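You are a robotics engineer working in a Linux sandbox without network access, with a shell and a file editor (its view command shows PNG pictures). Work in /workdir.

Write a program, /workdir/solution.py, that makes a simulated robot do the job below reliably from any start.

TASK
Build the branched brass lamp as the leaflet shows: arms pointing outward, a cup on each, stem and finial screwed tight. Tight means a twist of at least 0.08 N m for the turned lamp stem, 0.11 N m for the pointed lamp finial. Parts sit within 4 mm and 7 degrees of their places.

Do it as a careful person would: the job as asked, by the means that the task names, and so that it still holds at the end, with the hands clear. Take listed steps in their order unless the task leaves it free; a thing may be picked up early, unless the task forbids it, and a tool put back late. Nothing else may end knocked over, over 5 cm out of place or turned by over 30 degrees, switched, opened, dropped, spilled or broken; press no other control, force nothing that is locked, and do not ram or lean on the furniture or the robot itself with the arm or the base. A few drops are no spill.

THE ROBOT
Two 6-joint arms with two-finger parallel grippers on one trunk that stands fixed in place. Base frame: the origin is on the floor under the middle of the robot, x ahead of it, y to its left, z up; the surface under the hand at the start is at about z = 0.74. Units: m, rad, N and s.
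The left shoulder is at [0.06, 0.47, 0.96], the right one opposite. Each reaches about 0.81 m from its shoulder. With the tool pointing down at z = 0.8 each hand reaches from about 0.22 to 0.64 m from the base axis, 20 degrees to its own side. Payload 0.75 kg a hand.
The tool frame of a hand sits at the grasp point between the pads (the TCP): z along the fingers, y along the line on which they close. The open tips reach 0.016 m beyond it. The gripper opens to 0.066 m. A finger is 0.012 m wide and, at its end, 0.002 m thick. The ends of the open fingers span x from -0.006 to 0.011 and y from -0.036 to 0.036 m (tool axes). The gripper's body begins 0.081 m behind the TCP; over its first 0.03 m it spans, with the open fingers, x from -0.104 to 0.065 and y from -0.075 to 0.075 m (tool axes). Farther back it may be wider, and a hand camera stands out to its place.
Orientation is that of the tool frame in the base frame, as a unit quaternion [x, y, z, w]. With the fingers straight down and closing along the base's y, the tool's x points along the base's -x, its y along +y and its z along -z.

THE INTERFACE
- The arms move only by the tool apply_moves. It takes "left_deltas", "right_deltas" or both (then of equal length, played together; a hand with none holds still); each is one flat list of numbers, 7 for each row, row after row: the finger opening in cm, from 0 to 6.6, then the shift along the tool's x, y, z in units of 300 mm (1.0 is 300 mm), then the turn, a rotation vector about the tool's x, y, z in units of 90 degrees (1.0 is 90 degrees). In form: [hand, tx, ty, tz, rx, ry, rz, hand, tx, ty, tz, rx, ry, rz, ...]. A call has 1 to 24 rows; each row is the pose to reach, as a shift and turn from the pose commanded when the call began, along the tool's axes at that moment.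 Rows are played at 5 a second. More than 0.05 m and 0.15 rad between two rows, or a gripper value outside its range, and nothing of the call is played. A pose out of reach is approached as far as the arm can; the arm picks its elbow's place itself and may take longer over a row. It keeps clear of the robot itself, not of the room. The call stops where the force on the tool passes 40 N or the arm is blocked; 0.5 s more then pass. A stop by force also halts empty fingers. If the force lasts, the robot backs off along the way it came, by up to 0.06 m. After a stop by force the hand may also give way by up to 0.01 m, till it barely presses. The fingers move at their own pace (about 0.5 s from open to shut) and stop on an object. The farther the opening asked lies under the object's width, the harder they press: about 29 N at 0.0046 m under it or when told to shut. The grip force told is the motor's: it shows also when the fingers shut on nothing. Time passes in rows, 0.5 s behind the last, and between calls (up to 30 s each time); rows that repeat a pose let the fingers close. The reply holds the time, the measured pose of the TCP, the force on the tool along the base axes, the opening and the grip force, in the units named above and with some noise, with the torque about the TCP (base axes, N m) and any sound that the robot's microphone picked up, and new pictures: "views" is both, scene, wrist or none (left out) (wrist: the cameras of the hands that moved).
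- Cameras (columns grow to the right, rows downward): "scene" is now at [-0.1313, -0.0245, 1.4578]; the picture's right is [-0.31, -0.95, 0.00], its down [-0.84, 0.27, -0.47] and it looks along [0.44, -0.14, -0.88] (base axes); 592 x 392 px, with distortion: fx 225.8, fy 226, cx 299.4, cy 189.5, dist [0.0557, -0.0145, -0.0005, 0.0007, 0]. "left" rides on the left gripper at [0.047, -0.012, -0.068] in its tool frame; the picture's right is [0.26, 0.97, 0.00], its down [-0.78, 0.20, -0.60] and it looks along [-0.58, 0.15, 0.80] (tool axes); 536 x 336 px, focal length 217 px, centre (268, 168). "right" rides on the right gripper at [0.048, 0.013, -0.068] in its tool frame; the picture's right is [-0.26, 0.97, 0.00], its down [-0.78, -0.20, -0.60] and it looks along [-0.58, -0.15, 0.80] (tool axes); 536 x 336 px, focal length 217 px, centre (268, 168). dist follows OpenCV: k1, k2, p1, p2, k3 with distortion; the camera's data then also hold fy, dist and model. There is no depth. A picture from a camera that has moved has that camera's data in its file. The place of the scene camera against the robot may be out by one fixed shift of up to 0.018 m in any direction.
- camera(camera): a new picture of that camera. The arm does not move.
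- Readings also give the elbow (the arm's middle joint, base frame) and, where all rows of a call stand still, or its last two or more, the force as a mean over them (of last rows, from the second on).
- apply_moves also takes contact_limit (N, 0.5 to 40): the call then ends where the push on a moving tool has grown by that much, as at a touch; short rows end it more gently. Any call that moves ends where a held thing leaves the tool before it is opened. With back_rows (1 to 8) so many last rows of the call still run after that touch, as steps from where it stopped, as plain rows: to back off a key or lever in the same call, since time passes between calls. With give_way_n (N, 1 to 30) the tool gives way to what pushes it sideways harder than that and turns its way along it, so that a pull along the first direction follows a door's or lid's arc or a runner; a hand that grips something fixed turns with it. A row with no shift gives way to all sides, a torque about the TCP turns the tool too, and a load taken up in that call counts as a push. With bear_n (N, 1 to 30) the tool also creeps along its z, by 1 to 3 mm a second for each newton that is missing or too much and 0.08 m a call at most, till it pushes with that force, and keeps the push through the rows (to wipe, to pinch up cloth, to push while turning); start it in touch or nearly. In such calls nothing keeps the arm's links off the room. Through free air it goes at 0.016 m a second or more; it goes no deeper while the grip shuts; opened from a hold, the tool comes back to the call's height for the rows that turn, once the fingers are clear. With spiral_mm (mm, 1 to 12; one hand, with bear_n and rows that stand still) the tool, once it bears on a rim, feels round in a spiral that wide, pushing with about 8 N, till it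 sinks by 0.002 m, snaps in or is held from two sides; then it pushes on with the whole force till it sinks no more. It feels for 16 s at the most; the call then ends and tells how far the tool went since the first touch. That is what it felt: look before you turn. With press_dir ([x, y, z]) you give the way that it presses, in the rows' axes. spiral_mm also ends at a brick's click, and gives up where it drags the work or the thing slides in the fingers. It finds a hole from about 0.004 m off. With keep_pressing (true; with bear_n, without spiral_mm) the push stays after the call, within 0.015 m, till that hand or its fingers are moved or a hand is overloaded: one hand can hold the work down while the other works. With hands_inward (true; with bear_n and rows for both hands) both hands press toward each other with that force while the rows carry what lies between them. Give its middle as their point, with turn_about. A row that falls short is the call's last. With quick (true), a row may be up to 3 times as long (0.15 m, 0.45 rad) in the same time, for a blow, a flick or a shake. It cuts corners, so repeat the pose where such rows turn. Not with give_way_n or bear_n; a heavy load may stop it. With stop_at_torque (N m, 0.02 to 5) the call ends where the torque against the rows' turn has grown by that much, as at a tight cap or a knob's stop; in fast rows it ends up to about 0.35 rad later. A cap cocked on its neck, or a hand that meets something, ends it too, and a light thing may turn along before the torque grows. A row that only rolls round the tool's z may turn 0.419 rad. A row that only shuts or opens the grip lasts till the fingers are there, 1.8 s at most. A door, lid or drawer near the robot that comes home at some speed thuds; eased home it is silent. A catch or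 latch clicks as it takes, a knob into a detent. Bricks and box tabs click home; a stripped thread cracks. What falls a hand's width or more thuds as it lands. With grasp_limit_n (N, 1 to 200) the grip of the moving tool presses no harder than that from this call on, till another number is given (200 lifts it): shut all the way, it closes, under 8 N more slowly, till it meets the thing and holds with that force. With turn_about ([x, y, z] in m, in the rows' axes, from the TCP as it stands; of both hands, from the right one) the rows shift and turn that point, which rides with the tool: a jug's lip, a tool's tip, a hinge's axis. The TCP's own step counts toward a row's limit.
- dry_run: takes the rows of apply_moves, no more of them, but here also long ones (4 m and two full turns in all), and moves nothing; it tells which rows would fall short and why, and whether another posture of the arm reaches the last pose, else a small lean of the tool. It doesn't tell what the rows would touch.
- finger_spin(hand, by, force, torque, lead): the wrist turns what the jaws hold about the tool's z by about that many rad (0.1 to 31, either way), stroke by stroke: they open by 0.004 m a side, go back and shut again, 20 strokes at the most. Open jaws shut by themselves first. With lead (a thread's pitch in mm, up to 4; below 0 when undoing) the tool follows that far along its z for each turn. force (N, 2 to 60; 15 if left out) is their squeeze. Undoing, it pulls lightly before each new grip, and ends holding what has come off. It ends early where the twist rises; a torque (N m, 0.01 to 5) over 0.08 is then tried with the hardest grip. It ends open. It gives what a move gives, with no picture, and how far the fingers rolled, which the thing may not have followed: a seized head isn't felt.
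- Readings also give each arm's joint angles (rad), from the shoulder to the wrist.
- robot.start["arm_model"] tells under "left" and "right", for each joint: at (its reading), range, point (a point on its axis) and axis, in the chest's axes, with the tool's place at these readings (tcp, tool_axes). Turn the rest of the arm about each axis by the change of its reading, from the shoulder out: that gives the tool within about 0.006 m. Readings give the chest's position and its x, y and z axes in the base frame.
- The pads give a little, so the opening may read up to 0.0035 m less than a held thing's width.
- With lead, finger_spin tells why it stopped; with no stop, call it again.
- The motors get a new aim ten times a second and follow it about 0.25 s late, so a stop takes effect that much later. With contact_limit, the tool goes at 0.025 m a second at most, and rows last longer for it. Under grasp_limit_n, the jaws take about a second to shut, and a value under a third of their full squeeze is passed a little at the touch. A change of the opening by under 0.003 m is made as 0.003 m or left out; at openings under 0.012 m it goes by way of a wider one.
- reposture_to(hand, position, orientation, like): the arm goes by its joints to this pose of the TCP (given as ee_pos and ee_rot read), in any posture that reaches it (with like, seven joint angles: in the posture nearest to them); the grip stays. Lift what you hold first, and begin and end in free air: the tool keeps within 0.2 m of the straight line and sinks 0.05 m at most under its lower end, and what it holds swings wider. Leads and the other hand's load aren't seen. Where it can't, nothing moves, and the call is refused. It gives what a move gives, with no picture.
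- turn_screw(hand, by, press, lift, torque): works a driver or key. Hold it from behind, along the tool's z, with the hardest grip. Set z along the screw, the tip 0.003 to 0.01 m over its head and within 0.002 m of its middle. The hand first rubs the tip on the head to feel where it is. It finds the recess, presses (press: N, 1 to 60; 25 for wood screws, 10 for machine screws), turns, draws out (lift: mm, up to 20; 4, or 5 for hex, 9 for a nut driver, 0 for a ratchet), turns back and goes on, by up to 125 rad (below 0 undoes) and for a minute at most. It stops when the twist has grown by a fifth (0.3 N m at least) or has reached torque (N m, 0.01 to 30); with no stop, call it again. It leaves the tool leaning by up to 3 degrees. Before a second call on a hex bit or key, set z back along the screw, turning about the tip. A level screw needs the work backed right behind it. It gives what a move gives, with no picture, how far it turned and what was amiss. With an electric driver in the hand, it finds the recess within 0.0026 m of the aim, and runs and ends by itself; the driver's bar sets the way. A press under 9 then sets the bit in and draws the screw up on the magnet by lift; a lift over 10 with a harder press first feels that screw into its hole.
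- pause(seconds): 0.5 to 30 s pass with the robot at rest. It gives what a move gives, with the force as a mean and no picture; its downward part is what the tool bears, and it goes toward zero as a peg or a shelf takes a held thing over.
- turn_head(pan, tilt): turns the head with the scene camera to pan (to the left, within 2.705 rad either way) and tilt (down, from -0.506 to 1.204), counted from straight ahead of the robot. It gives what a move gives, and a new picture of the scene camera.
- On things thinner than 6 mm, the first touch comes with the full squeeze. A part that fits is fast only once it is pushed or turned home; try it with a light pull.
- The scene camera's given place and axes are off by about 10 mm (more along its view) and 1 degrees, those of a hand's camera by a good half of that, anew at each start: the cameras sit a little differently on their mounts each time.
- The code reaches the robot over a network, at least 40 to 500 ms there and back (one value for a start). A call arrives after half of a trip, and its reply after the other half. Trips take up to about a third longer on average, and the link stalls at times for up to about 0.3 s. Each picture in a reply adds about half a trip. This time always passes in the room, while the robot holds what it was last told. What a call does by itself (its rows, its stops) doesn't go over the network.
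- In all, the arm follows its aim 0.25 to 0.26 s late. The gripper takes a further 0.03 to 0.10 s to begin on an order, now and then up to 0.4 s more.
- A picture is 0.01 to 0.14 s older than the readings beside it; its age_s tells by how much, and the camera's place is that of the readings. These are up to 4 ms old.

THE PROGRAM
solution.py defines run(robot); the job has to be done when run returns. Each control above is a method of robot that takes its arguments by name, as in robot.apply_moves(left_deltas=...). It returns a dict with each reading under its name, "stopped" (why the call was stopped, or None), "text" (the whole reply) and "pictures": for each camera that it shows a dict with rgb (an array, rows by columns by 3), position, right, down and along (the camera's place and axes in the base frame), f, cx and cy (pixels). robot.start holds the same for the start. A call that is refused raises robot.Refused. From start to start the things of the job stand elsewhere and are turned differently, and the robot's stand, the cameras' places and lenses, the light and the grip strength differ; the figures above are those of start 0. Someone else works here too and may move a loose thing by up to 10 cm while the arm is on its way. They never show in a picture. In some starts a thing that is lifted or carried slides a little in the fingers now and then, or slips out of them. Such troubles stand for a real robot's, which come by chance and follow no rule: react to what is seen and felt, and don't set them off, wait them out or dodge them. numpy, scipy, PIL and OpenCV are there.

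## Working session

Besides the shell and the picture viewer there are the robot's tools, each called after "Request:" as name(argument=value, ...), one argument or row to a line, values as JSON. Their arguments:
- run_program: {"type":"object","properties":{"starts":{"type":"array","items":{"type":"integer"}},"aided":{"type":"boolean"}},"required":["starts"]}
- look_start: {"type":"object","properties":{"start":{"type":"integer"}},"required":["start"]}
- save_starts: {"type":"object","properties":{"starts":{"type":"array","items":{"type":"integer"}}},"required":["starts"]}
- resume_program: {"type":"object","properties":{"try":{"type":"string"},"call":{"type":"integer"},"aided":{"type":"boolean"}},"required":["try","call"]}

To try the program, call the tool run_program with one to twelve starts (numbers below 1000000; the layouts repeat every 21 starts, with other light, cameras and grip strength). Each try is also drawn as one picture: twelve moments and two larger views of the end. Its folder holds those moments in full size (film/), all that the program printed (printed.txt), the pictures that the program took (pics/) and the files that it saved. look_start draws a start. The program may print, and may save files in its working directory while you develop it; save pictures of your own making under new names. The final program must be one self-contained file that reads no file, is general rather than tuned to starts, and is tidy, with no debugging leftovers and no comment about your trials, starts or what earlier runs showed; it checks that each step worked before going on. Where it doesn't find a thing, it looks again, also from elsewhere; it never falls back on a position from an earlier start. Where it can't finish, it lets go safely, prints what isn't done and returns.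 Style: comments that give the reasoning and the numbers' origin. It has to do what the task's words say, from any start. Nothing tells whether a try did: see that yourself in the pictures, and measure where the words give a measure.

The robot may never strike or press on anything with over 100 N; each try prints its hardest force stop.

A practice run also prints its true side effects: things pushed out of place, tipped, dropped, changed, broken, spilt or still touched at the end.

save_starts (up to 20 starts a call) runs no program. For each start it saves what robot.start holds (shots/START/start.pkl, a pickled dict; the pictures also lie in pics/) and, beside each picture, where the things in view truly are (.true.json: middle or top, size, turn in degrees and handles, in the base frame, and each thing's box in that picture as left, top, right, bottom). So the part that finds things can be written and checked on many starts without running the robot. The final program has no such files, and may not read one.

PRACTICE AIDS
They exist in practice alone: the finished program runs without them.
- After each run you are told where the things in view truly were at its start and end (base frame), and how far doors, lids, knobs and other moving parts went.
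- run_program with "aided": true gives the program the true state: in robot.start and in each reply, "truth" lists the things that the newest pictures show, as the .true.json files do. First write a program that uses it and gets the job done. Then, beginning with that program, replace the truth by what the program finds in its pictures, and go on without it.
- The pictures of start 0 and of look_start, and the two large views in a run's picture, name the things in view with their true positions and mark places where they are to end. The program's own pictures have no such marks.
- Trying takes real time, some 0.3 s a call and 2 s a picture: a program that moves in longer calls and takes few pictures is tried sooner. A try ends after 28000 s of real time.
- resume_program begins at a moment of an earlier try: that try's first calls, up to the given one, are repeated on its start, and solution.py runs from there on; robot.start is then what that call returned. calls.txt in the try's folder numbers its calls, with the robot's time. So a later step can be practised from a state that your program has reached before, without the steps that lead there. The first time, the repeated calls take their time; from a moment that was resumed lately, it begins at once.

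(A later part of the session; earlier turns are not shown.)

```bash
cd /workdir; cat dev/p4_see.py
```

```text
# ----------------------------------------------------------------------------
# Fitting shapes to a hand camera's picture
# ----------------------------------------------------------------------------

class Picture:
    """A picture, prepared for finding edges. `free` marks what the fingers don't cover."""

    def __init__(self, shot):
        self.focal, self.centre = shot["f"], np.array([shot["cx"], shot["cy"]]) - 0.5
        self.soft = cv2.GaussianBlur(shot["rgb"].astype(np.float32), (0, 0), 0.7)
        self.free = np.ones(self.soft.shape[:2], bool)
        # Ratios of colours hardly change with the light. Yellowness reads about 0.05 on the table,
        # 0.25 on the trays and 0.5 or more on brass; the fingers are dark and not reddish.
        red, green, blue = np.log(self.soft + 12).transpose(2, 0, 1)
        yellow, light = 2 * green - red - blue, self.soft.mean(2)
        self.features = np.stack([np.sqrt(light + 4) / 8, 1.2 * yellow, 0.6 * (blue - red)], -1)
        self.tints = {"brass": np.clip((yellow - 0.2) / 0.3, 0, 1), "wood": np.clip((yellow - 0.1) / 0.12, 0, 1),
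                      "dark": np.clip((0.45 - red + blue) / 0.2, 0, 1) * np.clip((140 - light) / 40, 0, 1)}
        # How strongly an edge runs in each of 8 directions, once sharp and once spread for coarse searches.
        dx, dy = (cv2.Sobel(self.features, cv2.CV_32F, *order) / 8 for order in ((1, 0), (0, 1)))
        across = [np.linalg.norm(dx * float(np.cos(a)) + dy * float(np.sin(a)), axis=2) for a in np.arange(8) * np.pi / 8]
        ridges = [np.clip((across[k] - across[k - 4] - 0.008) / 0.04, 0, 1) for k in range(8)]
        self.ridges = [np.array([cv2.GaussianBlur(cv2.dilate(r, np.ones((wide, wide))), (0, 0), blur) for r in ridges])
                       for wide, blur in ((1, 0.8), (3, 2.0))]

    def project(self, points):
        return points[..., :2] / np.maximum(points[..., 2:], 4 * MM) * self.focal + self.centre

    def cells(self, pixels):
        """Row and column of each pixel, and whether it is in the picture and not covered."""
        rows, columns = self.free.shape
        u, v = np.moveaxis(np.rint(pixels).astype(int), -1, 0)
        cell = np.clip(v, 0, rows - 1), np.clip(u, 0, columns - 1)
        return cell, (u > 2) & (u < columns - 3) & (v > 2) & (v < rows - 3) & self.free[cell]

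    def covered(self, shapes, margin):
        """The pixels that these (shape, pose in the camera's frame) cover."""
        mask = np.zeros(self.free.shape, np.uint8)
        for shape, T in shapes:
            for rings in shape.stacks:
                points = carry(T, rings.reshape(-1, 3))
                if points[:, 2].max() > 10 * MM:
                    cv2.fillConvexPoly(mask, cv2.convexHull(np.rint(self.project(points)).astype(np.int32)), 1)
        return cv2.dilate(mask, np.ones((2 * margin + 1,) * 2)) > 0

    def seek(self, pixels, normals, reach):
        """How far along its normal the best edge lies from each pixel, and how clear that edge is (0 to 1)."""
        steps = np.arange(-reach - 2, reach + 2.1, 0.5)
        beside = np.array([-1, 0, 1])[:, None] * (normals[:, ::-1] * [1, -1])[:, None, None]
        grid = (pixels[:, None, None] + steps[:, None, None] * normals[:, None, None] + beside).astype(np.float32)

        def change(image):
            values = cv2.remap(image, grid.reshape(len(grid), -1, 2), None, cv2.INTER_LINEAR, borderMode=cv2.BORDER_REPLICATE)
            values = values.reshape(*grid.shape[:3], 3).mean(2)
            return values[:, 2:] - values[:, :-2]

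        steps, each = steps[1:-1], np.arange(len(pixels))
        slope = np.linalg.norm(change(self.features), axis=2)
        peaks = (slope[:, 3:-3] >= slope[:, 2:-4]) & (slope[:, 3:-3] > slope[:, 4:-2])
        merit = np.minimum(slope[:, 3:-3], 0.15) * peaks * np.exp(-0.5 * (steps[3:-3] / (0.6 * reach)) ** 2)
        k = merit.argmax(1) + 3
        clear = np.clip((slope[each, k] - 0.02) / 0.06, 0, 1) * (merit.max(1) > 0)
        # Logarithms pull an edge toward its dark side, so its exact place is taken from the plain colours.
        near = change(self.soft)[each[:, None], k[:, None] + np.arange(-3, 4)]
        near = (near * unit(near[:, 3:4])).sum(2)
        j = near[:, 1:-1].argmax(1) + 1
        a, b, c = near[each, j - 1], near[each, j], near[each, j + 1]
        return steps[k + j - 3] + np.clip(0.25 * (a - c) / np.minimum(a - 2 * b + c, -1e-9), -0.5, 0.5), clear


class Outline:
    """The edge points of a shape at pose T in the camera's frame that neither it nor the others hide."""

    def __init__(self, picture, shape, T, others):
        points, along, outward, rim = shape.contour(inverse(T)[:3, 3], 3 / picture.focal)
        seen = picture.cells(picture.project(carry(T, points)))[1] & (carry(T, points)[:, 2] > 20 * MM)
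        if shape.tint == "dark":
            seen &= rim & (points[:, 2] > -19 * MM)
        for other, U in ((shape, T), *others):
            seen[seen] = ~other.hides(inverse(U)[:3, 3], carry(inverse(U) @ T, points[seen]))
        self.picture, self.shape, self.T = picture, shape, T
        self.points, self.rim = points[seen], rim[seen]
        ahead = carry(T, self.points)
        plane = np.cross(ahead, along[seen] @ T[:3, :3].T)
        plane *= np.where((plane @ T[:3, :3] * outward[seen]).sum(1) < 0, -1, 1)[:, None]
        plane /= np.linalg.norm(plane[:, :2], axis=1, keepdims=True) + 1e-15
        self.pixels, self.normals = picture.project(ahead), plane[:, :2]
        # By how many pixels each point crosses its edge for a shift and turn of the shape in its own frame.
        pull = plane @ T[:3, :3] * picture.focal / ahead[:, 2:]
        self.slopes = np.c_[pull, np.cross(self.points, pull) * [1, 1, shape.period > 0]]

    def scores(self, twists, coarse):
        """How well the outline, moved by each twist, lies on edges with the shape's colour on their inner side."""
        some = slice(None, None, len(self.points) // 130 + 1)
        points, normals, picture = self.points[some], self.normals[some], self.picture
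        turns = twists[:, None, 3:] * [1, 1, self.shape.period > 0]
        pixels = picture.project(carry(self.T, points + twists[:, None, :3] + np.cross(turns, points)))
        cell, free = picture.cells(pixels)
        direction = np.rint(np.arctan2(normals[:, 1], normals[:, 0]) / np.pi * 8).astype(int) % 8
        inner, outer = (picture.tints[self.shape.tint][picture.cells(pixels + side * (2 + 2 * coarse) * normals)[0]]
                        for side in (-1, 1))
        return ((picture.ridges[int(coarse)][(direction, *cell)] + (inner - outer) * self.rim[some]) * free).mean(1)


class Fit:
    """Where a shape is in a picture, given a guess T with covariance `doubt` (in the shape's frame).
    `match` is the share of its outline that lies on edges; `weight` and `pull` are the curvature and
    slope of the misfit at the found pose."""

    def __init__(self, picture, shape, T, doubt, others=(), seed=0):
        self.T, self.match, self.count = T, 0.0, 0
        line = Outline(picture, shape, T, others)
        if len(line.points) < 20:
            return
        self.T = T @ twist(self.search(line, doubt, seed))
        prior = np.linalg.inv(4 * doubt + 1e-9 * np.eye(6))
        for reach in (4, 3, 2, 2):
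            line = Outline(picture, shape, self.T, others)
            if len(line.points) < 20:
                return
            gaps, clear = picture.seek(line.pixels, line.normals, reach)
            # Blur and glare swell or shrink a whole silhouette by some 0.3 pixels: a seventh unknown.
            slopes, step = np.c_[line.slopes, line.rim], np.zeros(7)
            known = np.pad(prior, (0, 1)) + np.diag([0] * 6 + [1 / 0.3**2])
            astray = np.r_[prior @ untwist(inverse(T) @ self.T), 0]
            for _ in range(5):
                trust = clear / (1 + ((gaps - slopes @ step) / (0.3 * reach)) ** 2)
                # Neighbouring points err alike, so an outline counts as 60 points of 0.7 pixels at most.
                # A tray's wall has faint edges some 2 pixels apart, which are easily taken for each other.
                trust *= min(1, 60 / (trust.sum() + 1e-9)) / (2.5 if shape.tint == "wood" else 0.7) ** 2
                weight, pull = slopes.T * trust @ slopes, slopes.T * trust @ gaps
                step = np.linalg.solve(weight + known, pull - astray)
            self.T = self.T @ twist(step[:6])
        swell = weight[:6, 6] / (weight[6, 6] + known[6, 6])
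        self.weight = weight[:6, :6] - np.outer(swell, weight[6, :6])
        self.pull = pull[:6] - swell * pull[6] - self.weight @ step[:6]
        self.match = np.mean(clear * (abs(gaps - slopes @ step) < 1))
        self.count = len(line.points)

    @staticmethod
    def search(line, doubt, seed):
        """Tries twists drawn from the doubt, then ever closer round the best ones."""
        values, axes = np.linalg.eigh(doubt)
        spread = axes * np.sqrt(np.maximum(values, 0))
        pixels = np.sqrt(np.mean(np.sum((line.slopes @ spread) ** 2, 1)))
        chance, best, scale = np.random.default_rng(seed), np.zeros((1, 6)), 1.3
        while pixels * scale > 0.6:
            tried = np.r_[best, best[np.arange(1200) % len(best)] + scale * chance.normal(size=(1200, 6))]
            merit = line.scores(tried @ spread.T, pixels * scale > 3) - 0.004 * (tried**2).sum(1)
            best, scale = tried[np.argsort(-merit)[:10]], scale * 0.45
        return spread @ best[0]


# Brass matches 0.65 to 1 of its outline, a tray with its faint edges 0.45 to 0.85, and bare table under 0.3.
MATCHED = {"brass": 0.6, "wood": 0.43, "dark": 0.45}
FOUND = 0.6  # a wide search has more chances to err, so it asks this much even of a tray
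SURE = 0.78  # no wrong pose matches as well as this


def best_fit(picture, shape, T, doubt, others):
    """A fit that isn't sure is tried again. The foot's disc matches at any turn, so its sockets are tried all round."""
    fit = Fit(picture, shape, T, doubt, others)
    for seed in (1, 2, 3):
        if fit.count and fit.match < SURE:
            fit = max(fit, Fit(picture, shape, T, doubt, others, seed), key=lambda fit: fit.match)
    if shape is FOOT and 0.3 < fit.match < SURE and fit.count > 120:
        other = max((Fit(picture, shape, fit.T @ upright([0, 0, 0], yaw * DEG), spread(1, 1, 0.5, 4), others)
                     for yaw in range(-55, 60, 10)), key=lambda fit: fit.match)
        if other.match > max(fit.match + 0.06, FOUND):
            return other
    return fit


def placed(points, poses):
    return points @ np.swapaxes(poses[..., :3, :3], -1, -2) + poses[..., None, :3, 3]


def distinct(shape, poses, merit, count):
    """The best few poses with a merit above 0 that differ from each other."""
    marks, chosen = placed(shape.cloud[:12] * ([1, 1, 1] if shape.period else UP), poses), []
    while len(chosen) < count and merit.max() > 0:
        chosen.append(merit.argmax())
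        merit[np.linalg.norm(marks - marks[chosen[-1]], axis=2).max(1) < 0.3 * shape.radius] = 0
    return poses[chosen]


def likely_poses(picture, shape, poses, others, count):
    """Of many poses in the camera's frame, a few different ones at which the shape covers most of its
    own colour, leaving out the pixels that other things account for."""
    tint = picture.tints[shape.tint] * ~picture.covered([o for o in others if o[0].tint == shape.tint], 1)
    cell, free = picture.cells(picture.project(placed(shape.cloud[:40], poses)))
    merit = (tint[cell] * free).sum(1) / (free.sum(1) + 6) * (free.mean(1) > 0.7)
    return distinct(shape, poses, merit - 0.3, count)


class View:
    """A picture with its camera's pose and the known things in it. `evidence` is 1 on brass that none
    of these accounts for and -1 where there is no brass; it is about 0 where a part could be hidden."""

    def __init__(self, picture, camera, others):
        self.picture, self.back, self.others = picture, inverse(camera), others
        brass = cv2.morphologyEx(picture.tints["brass"], cv2.MORPH_CLOSE, np.ones((5, 5)))  # fills in the glare
        self.evidence = cv2.GaussianBlur(2 * brass - 1, (0, 0), 1)
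        explained = picture.covered([o for o in others if o[0].tint == "brass"], 2)
        self.evidence[explained] = np.minimum(self.evidence[explained], 0.1)

    def support(self, points):
        cell, free = self.picture.cells(self.picture.project(carry(self.back, points)))
        return self.evidence[cell] * free

    def fit(self, shape, T):
        return Fit(self.picture, shape, self.back @ T, along_own_axes(T, spread(2, 2, 4, 4)), self.others)


def strewn_poses(views, shape, middle, count):
    """Poses in the room, within 0.2 m of the middle and turned any way, at which the shape lies on stray brass
    in all views: random ones round the likeliest spots, of which the best climb to their nearest peaks."""
    def support(points):
        return np.mean([view.support(points) for view in views], 0)

    def merits(poses):
        points = placed(shape.cloud[:48], poses)
        return support(points).mean(-1) - np.maximum(TABLE - 2 * MM - points[..., 2].min(-1), 0) / (20 * MM)

    chance = np.random.default_rng(0)
    spots = np.c_[middle[:2] + chance.uniform(-0.2, 0.2, (300000, 2)), TABLE + 0.22 * chance.random(300000) ** 2]
    spots = spots[np.argsort(-support(spots))[:400]]
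    poses = np.tile(np.eye(4), (15000, 1, 1))
    poses[:, :3, :3] = Rotation.from_quat(chance.normal(size=(len(poses), 4))).as_matrix()
    poses[:, :3, 3] = chance.choice(spots, len(poses)) - placed(chance.choice(shape.cloud, (len(poses), 1)), poses)[:, 0]
    poses = poses[np.argsort(-merits(poses))[:120]]
    for scale in 0.82 ** np.arange(14):
        steps = np.tile(np.eye(4), (30, len(poses), 1, 1))
        moves = chance.normal(size=(29, len(poses), 6)) * scale
        steps[1:, :, :3, :3] = turn(moves[..., 3:].reshape(-1, 3) * 18 * DEG).reshape(29, -1, 3, 3)
        steps[1:, :, :3, 3] = moves[..., :3] * 4 * MM
        tried = poses @ pose(shape.middle) @ steps @ pose(-shape.middle)
        poses = tried[merits(tried).argmax(0), np.arange(len(poses))]
    return distinct(shape, poses, merits(poses) - 0.15, count)


# ----------------------------------------------------------------------------
# What is known of the scene: one Kalman filter over the arms' errors and the things' poses
# ----------------------------------------------------------------------------

def adjoint(T):
    """Carries a small shift and turn from T's frame to its parent's."""
    R = T[:3, :3]
    return np.block([[R, np.cross(T[:3, 3], R.T).T], [np.zeros((3, 3)), R]])


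def spread(level, height, tilt, yaw):
    """The covariance of a pose along the room's axes, from deviations in mm and degrees."""
    return np.diag(np.r_[np.array([level, level, height]) * MM, np.array([tilt, tilt, yaw]) * DEG] ** 2)


def standing(level, yaw):
    """The same for a thing that stands flat on the table."""
    return spread(level, 0.3, 0.2, yaw)


def along_own_axes(T, doubt):
    axes = np.kron(np.eye(2), T[:3, :3])
    return axes.T @ doubt @ axes


class Thing:
    """It rests in the room (parent None), on another thing or in a hand; `local` is its pose there, if known."""

    def __init__(self, name, shape):
        self.name, self.shape = name, shape
        self.parent = self.local = self.slots = None

    @property
    def pose(self):
        return self.local if self.parent is None else self.parent.pose @ self.local

    @property
    def place(self):
        return self.pose[:3, 3]

    def rides_on(self, other):
        return self.parent is other or isinstance(self.parent, Thing) and self.parent.rides_on(other)

    @property
    def known(self):
        return self.local is not None and (not isinstance(self.parent, Thing) or self.parent.known)


JOINT_DOUBT = np.array([2, 1.5, 1.5, 3.5, 2.5, 3.5]) * DEG  # fixed offsets; the tool is told to be 2 to 6 degrees off
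FLEX_DOUBT = np.array([0.1, 0.12, 0.12, 0.25, 0.25, 0.25]) * DEG  # what changes with posture and load
MOUNT_DOUBT = np.r_[np.array([3.5, 3.5, 7]) * MM, np.full(3, 0.4 * DEG)]  # a camera on its hand


class Scene:
    """For each arm the state holds joint offsets, flex and the camera's mount; for each thing, its pose."""

    def __init__(self, arms, things):
        self.arms, self.things = arms, things
        blocks = np.arange(18 * len(arms) + 6 * len(things)).reshape(-1, 6)
        self.doubt = np.zeros((blocks.size,) * 2)
        for arm, slots in zip(arms, blocks.reshape(-1, 3, 6)):
            arm.slots = slots
            self.doubt[slots.ravel(), slots.ravel()] = np.r_[JOINT_DOUBT, FLEX_DOUBT, MOUNT_DOUBT] ** 2
        for thing, slots in zip(things, blocks[3 * len(arms):]):
            thing.slots = slots

    def put(self, thing, parent, T, doubt):
        """Forgets where the thing was, and takes it to be at T (in the room) with this doubt."""
        thing.parent, thing.local = parent, T if parent is None else inverse(parent.pose) @ T
        self.doubt[thing.slots] = self.doubt[:, thing.slots] = 0
        self.loosen(thing, doubt)

    def loosen(self, thing, doubt):
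        self.doubt[np.ix_(thing.slots, thing.slots)] += along_own_axes(thing.pose, doubt)

    def sway(self, node):
        """How a hand or thing moves in the room when the state changes."""
        if isinstance(node, Arm):
            moves = np.zeros((6, len(self.doubt)))
            moves[:, node.slots[0]] = moves[:, node.slots[1]] = adjoint(node.pose) @ jacobian(node.side, node.reading + node.offset)
            return moves
        moves = np.zeros((6, len(self.doubt))) if node.parent is None else self.sway(node.parent)
        moves[:, node.slots] += adjoint(node.pose)
        return moves

    def expected(self, arm, node):
        """The pose in this arm's camera, and how it moves in its own frame when the state changes."""
        camera, moves = arm.pose @ arm.mount, self.sway(node) - self.sway(arm)
        moves[:, arm.slots[2]] -= adjoint(camera)
        return inverse(camera) @ node.pose, adjoint(inverse(node.pose)) @ moves

    def shift(self, change):
        for arm in self.arms:
            offset, flex, mount = change[arm.slots]
            arm.offset, arm.flex, arm.mount = arm.offset + offset + flex, arm.flex + flex, arm.mount @ twist(mount)
        for thing in self.known():
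            thing.local = thing.local @ twist(change[thing.slots])

    def learn(self, arm, node, fit):
        """Takes a fit into the state. First errors are large, so the step is linearised three times."""
        total = np.zeros(len(self.doubt))
        for _ in range(3):
            T, moves = self.expected(arm, node)
            gain = self.doubt @ moves.T @ np.linalg.inv(np.eye(6) + fit.weight @ moves @ self.doubt @ moves.T)
            wanted = gain @ (fit.weight @ (untwist(inverse(T) @ fit.T) + moves @ total) + fit.pull)
            self.shift(wanted - total)
            total = wanted
        self.doubt = self.doubt - gain @ fit.weight @ moves @ self.doubt
        self.doubt = (self.doubt + self.doubt.T) / 2

    def known(self):
        return [thing for thing in self.things if thing.known]

    def around(self, arm, but=None, at=None):
        """The other things in this arm's camera; were that one `at` another pose, its load would be there too."""
        back = inverse(arm.pose @ arm.mount)
        return [(thing.shape, (at @ inverse(but.pose) if at is not None and thing.rides_on(but) else back) @ thing.pose)
                for thing in self.known() if thing is not but]

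    def unsettle(self):
        """After trouble, a tenth of the first doubt about the arms comes back, so that a wrong fit can wear off."""
        for arm in self.arms:
            self.doubt[arm.slots.ravel(), arm.slots.ravel()] += (0.1 * np.r_[JOINT_DOUBT, FLEX_DOUBT, MOUNT_DOUBT]) ** 2

    def picture(self, arm, calibrate=False):
        """A new picture. With `calibrate`, the open fingers in it tell how the camera sits on the hand."""
        picture = Picture(arm.snap())
        # Flex found in one posture says ever less about others: it fades over about a radian of travel.
        kept, slots = np.exp(-np.linalg.norm(arm.reading - arm.last_seen)), arm.slots[1]
        arm.last_seen, arm.offset, arm.flex = arm.reading, arm.offset - (1 - kept) * arm.flex, kept * arm.flex
        self.doubt[slots] *= kept
        self.doubt[:, slots] *= kept
        self.doubt[slots, slots] += (1 - kept**2) * FLEX_DOUBT**2
        fingers = fingers_shape(arm.width)
        if calibrate:
            T, moves = self.expected(arm, arm)
            fit = Fit(picture, fingers, T, moves @ self.doubt @ moves.T)
            if fit.match < MATCHED["dark"]:
                raise Trouble(f"the {arm.side} camera doesn't make out its fingers")
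            self.learn(arm, arm, fit)
        picture.free = ~picture.covered([(fingers, inverse(arm.mount))], 4)
        return picture

    def check(self, arm, picture, thing, least=0):
        """Whether the picture shows the thing about where it is believed to be; if so, learns from it."""
        T, moves = self.expected(arm, thing)
        doubt = moves @ self.doubt @ moves.T + spread(0.5, 0.5, 0.3, 0.3)
        fit = best_fit(picture, thing.shape, T, doubt, self.around(arm, thing))
        if fit.match < max(least, MATCHED[thing.shape.tint]):
            return False
        step = untwist(inverse(T) @ fit.T)
        turned_by = spread(0, 0, 0, step[5] / DEG * (thing.shape is FOOT and abs(step[5]) > 5 * DEG))
        # The fit's own doubt counts too, since a picture says little about some directions.
        if step @ np.linalg.solve(doubt + turned_by + np.linalg.inv(fit.weight + np.linalg.inv(4 * doubt)), step) > 6**2:
            return False
        self.loosen(thing, turned_by)
        self.learn(arm, thing, fit)
        return True

    def hunt(self, arm, picture, thing, poses):
        """Looks for a thing that stands on the table near all these poses; if it is found, it is put there."""
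        camera, tried = arm.pose @ arm.mount, []
        apart = [(other.shape, inverse(camera) @ other.pose) for other in self.known() if other is not thing and not other.rides_on(thing)]
        for T in likely_poses(picture, thing.shape, inverse(camera) @ poses, apart, 12):
            # The arm's errors tilt the table and change its height, which slides the thing along the line of sight.
            U = camera @ T
            moves = adjoint(pose(-U[:3, 3])) @ self.sway(arm)
            unsure = np.diag(moves @ self.doubt @ moves.T + standing(0, 0))
            sight = np.r_[(U - camera)[:3, 3] / (U - camera)[2, 3], 0, 0, 0]
            wide = along_own_axes(U, spread(5, 0, 0, 7) + np.diag(unsure * [0, 0, 0, 1, 1, 0]) + np.outer(sight, sight) * unsure[2])
            fit = Fit(picture, thing.shape, T, wide, self.around(arm, thing, T))
            tried.append((fit.match * fit.count / (fit.count + 20), T, wide))
        fits = [(best_fit(picture, thing.shape, T, wide, self.around(arm, thing, T)), T)
                for _, T, wide in sorted(tried, key=lambda t: -t[0])[:3]]
        fit, T = max(fits, key=lambda found: found[0].match * found[0].count / (found[0].count + 20), default=(None, None))
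        if fit is None or fit.match < FOUND:
            return False
        self.put(thing, None, camera @ T @ upright([0, 0, 0], untwist(inverse(T) @ fit.T)[5]), standing(50, 30))
        self.learn(arm, thing, fit)
        return True
```

```bash
cd /workdir; sed -n 375,440p runs/031_start4/dbg.txt | cut -c1-170
```

```text
#259 pic89 l t587 at[325.7  15.  836. ] w9.4 F[-2.0, 4.4, 3.9] 
     check arm 3 ok m0.86 n122 d[-0.1  0.3  0.1 -0.1  0.2 -0.4] err[-0.  -7.  -0.3] tilt 1 SEAT[0.4 0.4 1.4][ 0.4  0.6 -0.4]
     check foot ok m0.98 n113 d[-0.3 -0.   0.3 -0.1 -0.2  0.1] err[ 0.4 -6.4  0.6] tilt 0 yaw-1
     check stem ok m0.93 n46 d[-0.7  0.3 -0.6  0.1  0.3 -0. ] err[ 0.5 -6.2 -0.2] tilt 0 SEAT[-0.2 -0.  -0.3][ 0.  -0.3]
     check arm 1 NO m0.00 n0 d[0. 0. 0. 0. 0. 0.]
     check arm 2 NO m0.00 n0 d[0. 0. 0. 0. 0. 0.]
#262 pic90 l t591 at[326.1  12.7 882.4] w65.8 F[0.8, -1.0, -2.9] 
     check foot ok m0.83 n240 d[ 0.4  0.1 -0.1  0.1 -0.1 -0.3] err[ 0.4 -6.3  0.6] tilt 0 yaw-1
     check stem ok m0.80 n189 d[ 0.3 -0.1  0.8  0.2  0.1  0. ] err[ 0.5 -6.2 -0.2] tilt 0 SEAT[-0.1 -0.  -0.3][ 0.  -0.3]
     check arm 1 ok m0.89 n118 d[-0.  -0.2 -0.3 -0.6 -0.1  0.3] err[-0.4 -6.1 -0.1] tilt 1 SEAT[-0.2 -0.1  0.1][-0.1  1.3 -0.2]
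     check arm 2 ok m0.97 n74 d[ 0.1 -0.3 -1.4  0.8 -0.3  0.7] err[ 0.5 -6.1 -0.2] tilt 1 SEAT[ 0.1 -0.4 -0.2][-1.4  1.  -0.8]
     check arm 3 ok m0.80 n115 d[ 0.4 -0.2 -1.1  1.  -0.9  0.4] err[ 0.2 -6.6 -0.2] tilt 1 SEAT[ 1.   0.8 -1.1][ 1.3 -0.2 -0.1]
== #262 pick cup 1 cpu29
   plan 24 -> left cost5 grip0 open66 lean 0/1 to seat [252.8 -70.4 834.8] tilt1 cpu0.1
#264 pic91 l t600 at[403.  211.8 837. ] w65.8 F[0.4, -0.6, 2.1] 
     check arm tray ok m0.65 n692 d[ 0.9  0.3  0.4 -0.  -0.1  0.1] err[ 1.7 -8.7  0.5] tilt 0
     check cup 1 NO m0.68 n163 d[ 0.4  0.5  0.6  0.3  0.5 -0. ]
     check cup 1 ok m0.69 n162 d[-0.2  0.3  1.  -0.3  1.6 -0. ] err[ 2.8 -8.   1. ] tilt 0
#268 pic92 l t613 at[407.2 213.8 783.1] w65.8 F[0.2, 0.0, 2.9] 
     check arm tray ok m0.63 n659 d[ 0.4  0.1  0.3 -0.1 -0.2 -0. ] err[ 1.7 -8.6  0.6] tilt 0
     check cup 1 NO m0.60 n253 d[ 0.3  0.2 -0.9 -0.1 -0.2  0. ]
     check cup 1 ok m0.62 n252 d[ 0.4  0.2 -1.  -0.1 -0.3  0. ] err[ 3.1 -7.8  0.1] tilt 0
#271 pic93 l t619 at[407.7 213.  810.2] w46.5 F[0.0, -0.8, -4.4] 
     check cup 1 NO m0.59 n192 d[ 0.4 -0.5 -0.4 -0.8 -0.7  0. ]
     check cup 1 NO m0.57 n192 d[ 0.7 -0.8 -0.6 -1.2 -0.9 -0. ]
     check cup 1 NO m0.59 n192 d[ 0.5 -0.6 -0.5 -0.7 -0.9  0. ]
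Trouble: the cup 1 isn't seen in the hand
== #271 recover cpu33
== #272 deliver cup 1 cpu33
   plan 1 -> left cost4 grip0 open66 lean 1/1 to seat [252.7 -70.4 834.7] tilt1 cpu0.0
== #272 insert cup 1 cpu33
#275 pic94 l t630 at[249.1 -58.2 905.1] w46.5 F[-2.8, 6.9, 0.2] 
     check cup 1 NO m0.52 n199 d[ 1.5 -0.8 -1.5  1.5 -0.1 -0.1]
     check cup 1 NO m0.53 n199 d[ 1.5 -0.7 -1.5  1.6 -0.1 -0.1]
     check cup 1 NO m0.52 n190 d[ 2.5 -1.8 -2.8 -0.5 -0.4 -0.6]
Trouble: the cup 1 isn't seen in the hand
== #275 recover cpu34
== #276 deliver cup 1 cpu34
   plan 1 -> left cost5 grip0 open66 lean 2/0 to table [290. 230. 740.] tilt0 cpu6.6
#282 pic95 l t654 at[293.4 226.1 823.9] w66.0 F[-0.3, 0.2, -4.1] 
     check cup 1 NO m0.65 n174 d[-1.   2.9  0.3  3.1  3.7 -0. ]
     check cup 1 ok m0.65 n174 d[-1.3  2.9  0.4  3.2  4.4  0. ] err[ 3.  -6.5  1.6] tilt 0
== #282 pick cup 1 cpu41
   plan 24 -> left cost4 grip1 open66 lean 1/5 to seat [252.8 -70.5 834.7] tilt1 cpu0.1
#284 pic96 l t658 at[292.5 230.9 833.3] w66.0 F[3.1, -3.4, -2.9] 
     check cup 1 ok m0.71 n161 d[ 0.1 -0.   0.3 -1.3 -1.3  0.1] err[ 2.4 -5.9  1.9] tilt 0
#288 pic97 l t671 at[291.5 229.7 777.7] w66.0 F[-1.2, 0.8, 1.6] 
     check cup 1 NO m0.59 n274 d[ 1.6 -1.  -1.7 -1.2 -2.  -0.1]
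     check cup 1 ok m0.62 n266 d[ 2.  -1.1 -1.9 -1.3 -3.   0. ] err[ 3.2 -6.3 -0.1] tilt 0
#290 pic98 l t676 at[291.7 229.9 775.9] w66.0 F[-0.6, -0.3, 1.6] 
     check cup 1 NO m0.59 n277 d[ 0.5 -0.4 -0.4 -0.6 -0.4  0. ]
     check cup 1 ok m0.60 n281 d[ 0.6 -0.5 -0.4 -0.8 -0.4  0. ] err[ 3.7 -6.6 -0.5] tilt 0
#293 pic99 l t681 at[294.6 227.6 807.9] w47.6 F[0.3, -0.2, -4.2] 
     check cup 1 NO m0.59 n214 d[ 1.4 -1.  -0.5 -1.  -1.6  0. ]
     check cup 1 NO m0.63 n216 d[ 1.8 -1.3 -0.8 -1.3 -2.3  0.1]
     check cup 1 ok m0.62 n215 d[ 1.7 -1.1 -0.6 -1.  -2.2  0.1] err[ 4.3 -7.1 -1.3] tilt 1
== #293 deliver cup 1 cpu45
   plan 1 -> left cost2 grip1 open66 lean 6/2 to seat [252.7 -70.4 834.7] tilt1 cpu0.0
== #293 insert cup 1 cpu45
#295 pic100 l t688 at[207.  -83.3 903.5] w47.6 F[-1.0, 9.5, -0.2] 
     check cup 1 NO m0.58 n219 d[-0.2  0.4  0.3  0.6  0.7  0. ]
     check cup 1 NO m0.59 n213 d[ 0.2  0.3  0.1  0.5 -0.4 -0. ]
     check cup 1 NO m0.59 n214 d[ 0.1  0.4  0.2  0.6 -0.2 -0.1]
Trouble: the cup 1 isn't seen in the hand
== #295 recover cpu46
== #296 deliver cup 1 cpu46
```

```bash
cd /workdir; cat dev/ov.py; cat dev/p2_arm.py
```

```text
from lib import *
# ov.py run cols size|0 idx...
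def load(run):
    r,_,s=str(run).partition(":"); return pickle.load(open(glob.glob(f"/workdir/runs/{int(r):03d}_start{s or chr(42)}/dbg.pkl")[0],"rb"))
SH={'foot':FOOT,'stem':STEM,'dish':DISH,'finial':FINIAL,'arm':ARM,'cup':CUP,'arm tray':ARM_TRAY,'stem tray':STEM_TRAY}
def picture_of(D,i):
    p=D['pics'][i]; pic=Picture(D['log'][p['call']-1][2]['pictures'][p['side']]); pic.free=~pic.covered([(fingers_shape(p['width']),inverse(p['mount']))],4); return pic,p
if __name__=='__main__':
    D=load(sys.argv[1]); size=float(sys.argv[3]); ims=[]; idx=[int(a) for a in sys.argv[4:]]
    for i in idx:
        pic,p=picture_of(D,i); items=list({n:(SH[n.rstrip(' 123')],T) for n,T,ok in p['items']}.values()) or [(fingers_shape(p['width']),inverse(p['mount']))]
        ims.append(draw(pic,items,size if size>10 else None,scale=size))
    mont(ims,'/workdir/view/a.png',int(sys.argv[2]),1,labels=[str(i) for i in idx])

# ----------------------------------------------------------------------------
# Moving the arms
# ----------------------------------------------------------------------------

class Trouble(Exception):
    """A step did not go as planned; the text says what was seen or felt."""


class Link:
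    """Passes calls to the robot and keeps the newest readings."""

    def __init__(self, robot):
        self.robot = robot
        self.note(robot.start)

    def note(self, reply):
        self.reply, self.joints = reply, {side: read_joints(reply, side) for side in SHOULDER}

    def call(self, name, **arguments):
        try:
            reply = getattr(self.robot, name)(**arguments)
        except self.robot.Refused as refusal:
            raise Trouble(f"{name} was refused: {refusal}")
        if "left_ee_pos" in reply:
            self.note(reply)
        return reply


OPEN = 66 * MM

# A moving joint trails its command by its friction over its stiffness (rad, measured on both arms).
# Commands lead by that much, or a lift would first swing sideways until the shoulder breaks loose.
TRAIL = np.array([2.2, 14.0, 7.5, 3.5, 3.0, 3.0]) * 1e-3
STIFFNESS = np.array([110, 110, 110, 40, 40, 40])  # N m per rad, from the force readings under load


class Arm:
    """One arm. Poses are true ones: the motors' readings plus the offsets that the cameras found."""

    def __init__(self, link, side):
        self.link, self.side = link, side
        self.offset, self.flex = np.zeros(6), np.zeros(6)  # the flex is part of the offset
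        self.command = self.last_seen = self.reading  # the robot doesn't tell its command, so it is tracked here
        self.opening = OPEN
        self.load = 0.0  # the weight that the hand is to bear
        shot = link.reply["pictures"][side]
        axes = Rotation.from_matrix(np.transpose([shot["right"], shot["down"], shot["along"]])).as_matrix()
        self.mount = inverse(self.pose) @ pose(shot["position"], axes)

    @property
    def reading(self):
        return self.link.joints[self.side]

    @property
    def pose(self):
        return forward(self.side, self.reading + self.offset)

    @property
    def width(self):
        return self.link.reply[self.side + "_gripper_width"]

    @property
    def push(self):
        """The upward force on the tool, with the joints' friction in it."""
        return self.link.reply[self.side + "_ft_force"][2]

    def sag(self, q):
        if not self.load:
            return np.zeros(6)
        return jacobian(self.side, q)[:3].T @ forward(self.side, q)[2, :3] * self.load / STIFFNESS

    def joints_for(self, T):
        q = backward(self.side, T)
        if q is None or (q - self.offset < JOINT_LOW + 0.03).any() or (q - self.offset > JOINT_HIGH - 0.03).any():
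            raise Trouble(f"the {self.side} hand can't reach {np.round(T[:3, 3], 3)}")
        return q - self.offset

    def reaches(self, *poses, bend=0.45):
        """Whether all poses are reached with a bent elbow and wrist; stretched, the arm is hard to steer."""
        try:
            return all(q[2] > bend + 0.2 and q[4] > 0.3 and abs(q[3]) < 2.3 for q in map(self.joints_for, poses))
        except Trouble:
            return False

    def line(self, start, end, step):
        """Joint angles along a straight line; the wrist rolls the way round that its range allows."""
        qa, qb = backward(self.side, start), self.joints_for(end) + self.offset
        roll = SENSE[self.side] * (qb[5] - qa[5])
        roll *= abs(roll) > 1.5
        shift = end[:3, 3] - start[:3, 3]
        swing = turn_of(start[:3, :3].T @ end[:3, :3] @ turn_z(-roll))
        n = int(max(np.linalg.norm(shift) / step, (np.linalg.norm(swing) + abs(roll)) / min(0.11, 8 * step))) + 1
        path = [self.joints_for(pose(start[:3, 3] + shift * f, start[:3, :3] @ turn(swing * f) @ turn_z(roll * f)))
                for f in np.arange(1, n + 1) / n]
        if min(q[4] for q in path) < 0.15 or abs(np.diff(path, axis=0)).max(initial=0) > 1:
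            raise Trouble(f"the {self.side} wrist would have to flip")
        return path

    def apply(self, rows, **options):
        deltas = [float(x) for row in rows for x in (self.opening * 100, *row[:3] / 0.3, *row[3:] / (np.pi / 2))]
        return self.link.call("apply_moves", **{self.side + "_deltas": deltas}, **options)

    def follow(self, path, **options):
        """Plays a path of joint angles, and learns from where the arm ends where its command must lie."""
        start = before = self.reading
        slack, way, commands = np.zeros(6), np.zeros(6), []
        for q in path:
            # A joint is pushed only once its path has gone 2 mrad that way.
            slack = np.clip(slack + q - before, -0.002, 0.002)
            way = np.where(abs(slack) > 0.0019, np.sign(slack), way)
            last, command = commands[-1] if commands else self.command, q + way * TRAIL + self.sag(q)
            # Rows stay under the robot's limits of 0.05 m and 0.15 rad.
            step = untwist(inverse(forward(self.side, last)) @ forward(self.side, command))
            n = int(max(np.linalg.norm(step[:3]) / 0.045, np.linalg.norm(step[3:]) / 0.14, abs(command - last).max() / 0.2)) + 1
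            commands += list(np.linspace(last, command, n + 1)[1:])
            before = q
        for first in range(0, len(commands), 24):
            back = inverse(forward(self.side, self.command))
            part = commands[first:first + 24]
            reply = self.apply([untwist(back @ forward(self.side, q)) for q in part], **options)
            if reply["stopped"]:
                self.command = self.reading
                return reply["stopped"]
            self.command = part[-1]
        now = self.reading
        lead = self.command - now - self.sag(now)
        moved = (way != 0) & (abs(now - start) + np.ptp(path, axis=0) > 0.008)
        self.command = self.command - 0.8 * (lead - np.where(moved, way * TRAIL, np.clip(lead, -TRAIL, TRAIL)))
        return None

    def move(self, *poses, step=28 * MM):
        """Goes through the poses in straight lines, by `step` a row."""
        path, at = [], self.pose
        for T in poses:
            path += self.line(at, T, step)
            at = T
        stopped = self.follow(path)
        if stopped:
            raise Trouble(f"the {self.side} arm was stopped: {stopped}")

    def settle(self, goal, rise=15 * MM, within=0.8 * MM, tries=4):
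        """Comes to rest at the goal. Small corrections drown in stick and slip, so each try
        backs off by `rise` and runs in again, with every joint coming from the same side."""
        q = self.joints_for(goal)
        away = self.joints_for(raised(goal, rise)) - q
        away[[0, 3, 5]] = 0.008, -0.012, 0.012  # shoulder and forearm come from opposite sides, so their creep cancels
        for _ in range(tries):
            start = forward(self.side, q + away + self.offset)
            stopped = self.follow(self.line(self.pose, start, 15 * MM) + [q + away * f**1.5 for f in (*np.linspace(1, 0, 12), 0)])
            if stopped:
                raise Trouble(f"the {self.side} arm was stopped: {stopped}")
            miss = self.pose[:3, 3] - goal[:3, 3]
            if np.hypot(*miss[:2]) < within and abs(miss[2]) < 2.5 * within:
                break
        return miss

    def creep(self, shift):
        """Goes on slowly from a descent. The joints are pushed that way already, so the command just moves along."""
        step = self.joints_for(pose(shift) @ self.pose) - self.reading
        n = min(int(np.linalg.norm(shift) / (0.6 * MM)) + 2, 22)
        back = inverse(forward(self.side, self.command))
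        stopped = self.apply([untwist(back @ forward(self.side, self.command + step * min(k / n, 1))) for k in range(1, n + 2)])["stopped"]
        self.command = self.reading if stopped else self.command + step

    def grip(self, opening):
        self.opening = opening
        self.apply([np.zeros(6)] * 2)

    def roll(self, by, rate, pitch=0.0, **options):
        """Rolls the wrist alone, by `rate` a row, sinking by `pitch` for each turn. Tells whether it was stopped."""
        n = int(abs(by) / rate) + 1
        rows = [np.array([0, 0, pitch * a / (2 * np.pi), 0, 0, a]) for a in by * np.arange(1, n + 1) / n]
        if self.apply(rows, **options)["stopped"]:
            self.command = self.reading
            return True
        sunk = backward(self.side, forward(self.side, self.command) @ pose(rows[-1][:3]))
        self.command = np.r_[sunk[:5], self.command[5] + SENSE[self.side] * by]
        return False

    def snap(self):
        """A picture with its readings; the still row lets the arm stop creeping first."""
        return self.apply([np.zeros(6)], views="wrist")["pictures"][self.side]
```

```bash
cd /workdir/dev; python ov.py 31:4 3 420 91 92 93 94 97 100
```

```text
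(no output)
```

View /workdir/view/a.png

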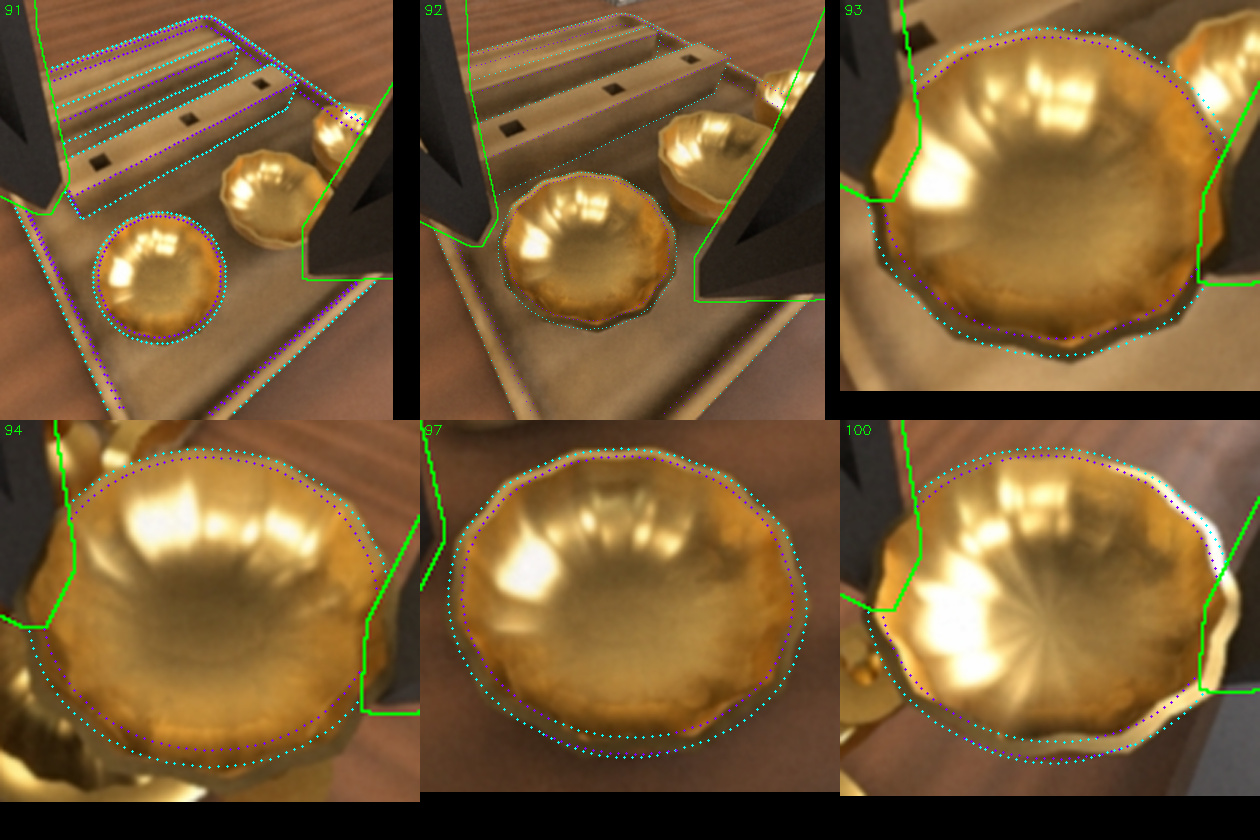

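```bash
cd /workdir/dev; cat p3_shape.py; grep -n "MATCHED" old4/*.py | head; cat rep.py | head -40
```

```text
# ----------------------------------------------------------------------------
# Shapes: stacks of rings. All sizes are in mm, measured in close pictures of the things.
# ----------------------------------------------------------------------------

def turned(profile, corners=40, at=(0, 0), phase=0.0):
    """Rings round an upright axis, one for each (radius, height) of the profile."""
    r, z = np.array(profile, float).T[:, :, None]
    a = phase + np.arange(corners) * 2 * np.pi / corners
    return np.stack([at[0] + r * np.cos(a), at[1] + r * np.sin(a), z + 0 * a], -1)


def squared(profile, at=(0, 0), phase=0.0):
    return turned(np.array(profile) * [2**0.5, 1], 4, at, phase + np.pi / 4)


def block(*levels):
    """One rectangular ring for each (x from, x to, y from, y to, height)."""
    return np.array([[(x0, y0, z), (x1, y0, z), (x1, y1, z), (x0, y1, z)] for x0, x1, y0, y1, z in levels], float)


class Shape:
    """A solid of stacked rings, each stack closed at both ends. `plain` stacks hide things but draw no edges.
    `period` is the turn about z after which it looks the same (0: round); `tint` is its colour."""

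    def __init__(self, *stacks, plain=(), period=2 * np.pi, tint="brass"):
        self.period, self.tint = period, tint
        self.stacks = [rings * MM for rings in (*stacks, *plain)]
        faces, edges, sides = [], [], []
        for number, rings in enumerate(self.stacks):
            rings = np.array([rings[0] * 0 + rings[0].mean(0), *rings, rings[-1] * 0 + rings[-1].mean(0)])
            following = np.roll(rings, -1, 1)
            quads = np.stack([rings[:-1], following[:-1], following[1:], rings[1:]], 2)
            index = sum(map(len, faces)) + np.arange(quads[..., 0, 0].size).reshape(quads.shape[:2])
            faces.append(quads.reshape(-1, 4, 3))
            if number < len(stacks):
                edges += [quads[:, :, 1:3].reshape(-1, 2, 3), quads[1:, :, :2].reshape(-1, 2, 3)]
                sides += [np.c_[index.ravel(), np.roll(index, -1, 1).ravel()], np.c_[index[:-1].ravel(), index[1:].ravel()]]
        self.faces, self.edges, self.sides = map(np.concatenate, (faces, edges, sides))
        area = np.cross(self.faces[:, 2] - self.faces[:, 0], self.faces[:, 3] - self.faces[:, 1]) / 2
        self.normals = unit(area)
        self.creased = self.normals[self.sides].prod(1).sum(1) < np.cos(50 * DEG)

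        # Points spread evenly over the surface stand for the solid where clearances are judged.
        size = np.linalg.norm(area, axis=1)
        chance = np.random.default_rng(0)
        count = int(np.clip(size.sum() / (4 * MM) ** 2, 300, 3000))
        a, b, c, d = self.faces[chance.choice(len(size), count, p=size / size.sum())].transpose(1, 0, 2)
        u, v = chance.random((2, count, 1))
        self.cloud = (a + (b - a) * u) * (1 - v) + (d + (c - d) * u) * v
        self.low, self.high = self.faces.min((0, 1)), self.faces.max((0, 1))
        self.middle = (self.low + self.high) / 2
        self.radius = np.linalg.norm(self.faces - self.middle, axis=2).max()

    def facing(self, eye):
        return ((eye - self.faces[:, 0]) * self.normals).sum(1) > 0

    def contour(self, eye, spacing):
        """Points `spacing` rad apart on the silhouette and on the creases that face the eye:
        their places, the edges' directions, the ways out of the solid, and which are silhouette."""
        front = self.facing(eye)[self.sides]
        rim = front[:, 0] != front[:, 1]
        drawn = np.flatnonzero(rim | (self.creased & front.all(1)))
        a, b = self.edges[drawn].transpose(1, 0, 2)
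        length = np.linalg.norm(unit(a - eye) - unit(b - eye), axis=1)
        end = np.cumsum(length)
        at = np.arange(spacing / 2, length.sum(), spacing)
        k = np.searchsorted(end, at)
        points = b[k] + (a - b)[k] * ((end[k] - at) / length[k])[:, None]
        return points, (b - a)[k], self.normals[self.sides[drawn[k]]].sum(1), rim[drawn[k]]

    def hides(self, eye, points):
        """Which points lie over 1.2 mm behind one of the faces."""
        rays, far = unit(points - eye), np.linalg.norm(points - eye, axis=1) - 1.2 * MM
        hidden = np.linalg.norm(np.cross(rays, self.middle - eye), axis=1) < self.radius
        if hidden.any():
            quads = self.faces[self.facing(eye)] - eye
            a, b, c = np.concatenate([quads[:, :3], quads[:, [0, 2, 3]]]).transpose(1, 0, 2)
            walls = np.cross(b, a), np.cross(c, b), np.cross(a, c)
            volume = (walls[0] * c).sum(1)
            u, v, w = (rays[hidden] @ wall.T for wall in walls)
            inside = (u > 0) & (v > 0) & (w > 0) & (volume > 1e-14)
            hidden[hidden] = (inside & ((u + v + w) * far[hidden, None] > volume)).any(1)
        return hidden


TABLE = 0.74
TRAY_FLOOR = 5 * MM
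SOCKET_RADIUS = 22 * MM
HUB_TOP = 76 * MM
PIN = np.array([64, 0, 20]) * MM  # where a cup sits on an arm
SHOULDER_HEIGHT = 67 * MM  # of the stem, where the dish sits
DISH_HEIGHT = 22 * MM


def foot_shape():
    sockets = [squared([(7.55, 52), (7.55, 75.8), (4.2, 75.8), (4.2, 56)], SOCKET_RADIUS / MM * heading(a), a)
               for a in np.arange(3) * 120 * DEG]
    return Shape(turned([(64, 0), (64, 5)], 60), turned([(14.5, 54), (14.5, 76)]),
                 turned([(3.85, 70), (3.85, 86), (2.85, 87)], 20), *sockets,
                 plain=[turned([(50, 4), (28, 24), (10, 42), (10, 55)], 20)], period=120 * DEG)


def arm_shape():
    """The origin is on the tenon's axis under the collar, and x points to the pin."""
    line = np.array([(-0.2, 4), (6, 11.75), (15, 14.15), (25, 11.65), (35, 3.95), (48, -0.45), (58.4, 2.15), (64.2, 9), (64, 14)])
    way = np.r_[0, np.cumsum(np.linalg.norm(np.diff(line, axis=0), axis=1))]
    curve, at = CubicSpline(way, line), np.linspace(0, way[-1], 22)
    (x, z), (dx, dz) = curve(at).T, unit(curve(at, 1)).T
    section = np.array([(4.85, 4.15), (4.25, 4.75), (-4.25, 4.75), (-4.85, 4.15)])
    bar = np.stack([np.c_[x + out * dz, y + 0 * x, z - out * dx] for out, y in np.r_[section, -section]], 1)
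    return Shape(bar, squared([(3, -19), (3.9, -18), (3.9, 0), (5.7, 0), (5.7, 8)]),
                 turned([(5, 12.5), (13, 17), (13, 20), (3.8, 20), (3.8, 29), (2.8, 30)], 32, (64, 0)))


def dish_shape():
    rings = turned([(12, 0), (34.9, 4.8), (40, 13.8), (38, 13.8), (34.2, 7.2), (10.7, 3.8), (10.7, 21.3), (10, 22),
                    (4.3, 22), (4.3, 8)], 60)
    spouts = np.exp(-(wrap(np.arange(60) * 5 * 2 * np.pi / 60) / 0.96) ** 2)
    rings[2:4, :, :2] *= 1 + 3 / 40 * spouts[:, None]
    return Shape(rings, period=72 * DEG)


def tray_shape(half_width, *rails):
    """220 long, with a wall 4 thick and 12 high, and corners of radius 14."""
    a = np.add.outer(np.arange(4), np.linspace(0, 1, 5)).ravel() * np.pi / 2
    corners = np.repeat([(1, 1), (-1, 1), (-1, -1), (1, -1)], 5, 0) * [110 - 14, half_width - 14]
    rings = [np.c_[corners + (14 - inset) * np.c_[np.cos(a), np.sin(a)], z + 0 * a]
             for inset, z in ((0.5, 0), (0, 12), (3.8, 12), (4.3, 5))]
    rails = [block((x0, x1, -75, 75, 5), (x0, x1, -75, 75, top)) for x0, x1, top in rails]
    return Shape(np.array(rings), *rails, tint="wood")


def fingers_shape(width):
    """The two fingertips in the tool frame; farther back the fingers only hide things."""
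    def both(*levels):
        half = width / MM / 2
        return [block(*[(x0, x1, *sorted([side * (half + y0), side * (half + y1)]), z) for x0, x1, y0, y1, z in levels])
                for side in (1, -1)]
    tips = both((-14.5, 16, 3.4, 16.9, -20), (-2.2, 7.8, 0, 1.8, 15.8))
    return Shape(*tips, plain=both((-30, 26, 6, 36, -62), (-27, 22, 4, 22, -40), (-14.5, 16, 3.4, 16.9, -20)), tint="dark")


FOOT, ARM, DISH = foot_shape(), arm_shape(), dish_shape()
STEM = Shape(turned([(12.3, 0), (12.4, 3), (6.9, 18.1), (12.25, 25.9), (12.5, 40.6), (12.2, 44.7), (6.9, 51.6), (7.4, 58.4),
                     (12.3, 64), (12.5, 67), (3.85, 67), (3.85, 99), (2.85, 100)]), period=0)
FINIAL = Shape(turned([(11.3, 0), (11.3, 3.1), (6.1, 16.25), (11.3, 20.9), (11.5, 32.7), (5.9, 43), (0.9, 54)]), period=0)
CUP = Shape(turned([(13.2, 0), (13.3, 2.5), (9.7, 7.85), (10.8, 11.7), (21.3, 18.1), (24.3, 30), (22.5, 30), (20.5, 23),
                    (16, 17), (8, 13)]), period=0)
ARM_TRAY = tray_shape(100, (-7, 15, 27), (46, 58, 22))
STEM_TRAY = tray_shape(85)
old4/p4_see.py:156:MATCHED = 0.45  # a thing that is there matches 0.6 to 0.95 of its outline, bare wood under 0.3
old4/p4_see.py:307:            if fit.match < MATCHED:
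old4/p4_see.py:318:        if fit.match < (FOUND if thing.shape is FOOT else MATCHED):
# offline: feed logged pictures (given indices) with their readings into a fresh Scene
from ov import *
def fresh(run):
    D=load(run); j=Job(FakeRobot(D['start']))
    def at(i,calibrate=False):
        p=D['pics'][i]; o=D['log'][p['call']-1][2]; j.link.note(o); arm=getattr(j,p['side']); arm.snap=lambda:o['pictures'][p['side']]
        j.truth=o.get('truth'); return arm,j.scene.picture(arm,calibrate)
    return D,j,at
def err(j,t,key):
    c=carry(t.pose,t.shape.middle); x=min([x for x in j.truth if key in x['name']],key=lambda x:np.linalg.norm(c-x['centre']))
    return (c-x['centre'])*1e3, round(wrap(bearing(t.pose[:3,0])/DEG-x['yaw']-90,120))
if __name__=='__main__':
    D,j,at=fresh('27:2'); at(0,True); t=time.time()
    arm,p=at(3); print(j.scene.hunt(arm,p,j.foot,j.resting_poses(j.foot,[.48,-.1],.22),spread(0,.3,.2,0)),err(j,j.foot,'foot'),time.time()-t)
    for i in (4,5): arm,p=at(i); print(j.scene.check(arm,p,j.foot),err(j,j.foot,'foot'))
    arm,p=at(1); T=j.arm_tray; print(j.scene.hunt(arm,p,T,j.resting_poses(T,[.5,.2],.22),spread(0,.3,.2,0)),err(j,T,'arm tray'),time.time()-t)
    for i in (2,11,10,13): arm,p=at(i); print(j.scene.check(arm,p,T),err(j,T,'arm tray'))
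    print(arm.offset/DEG)
```

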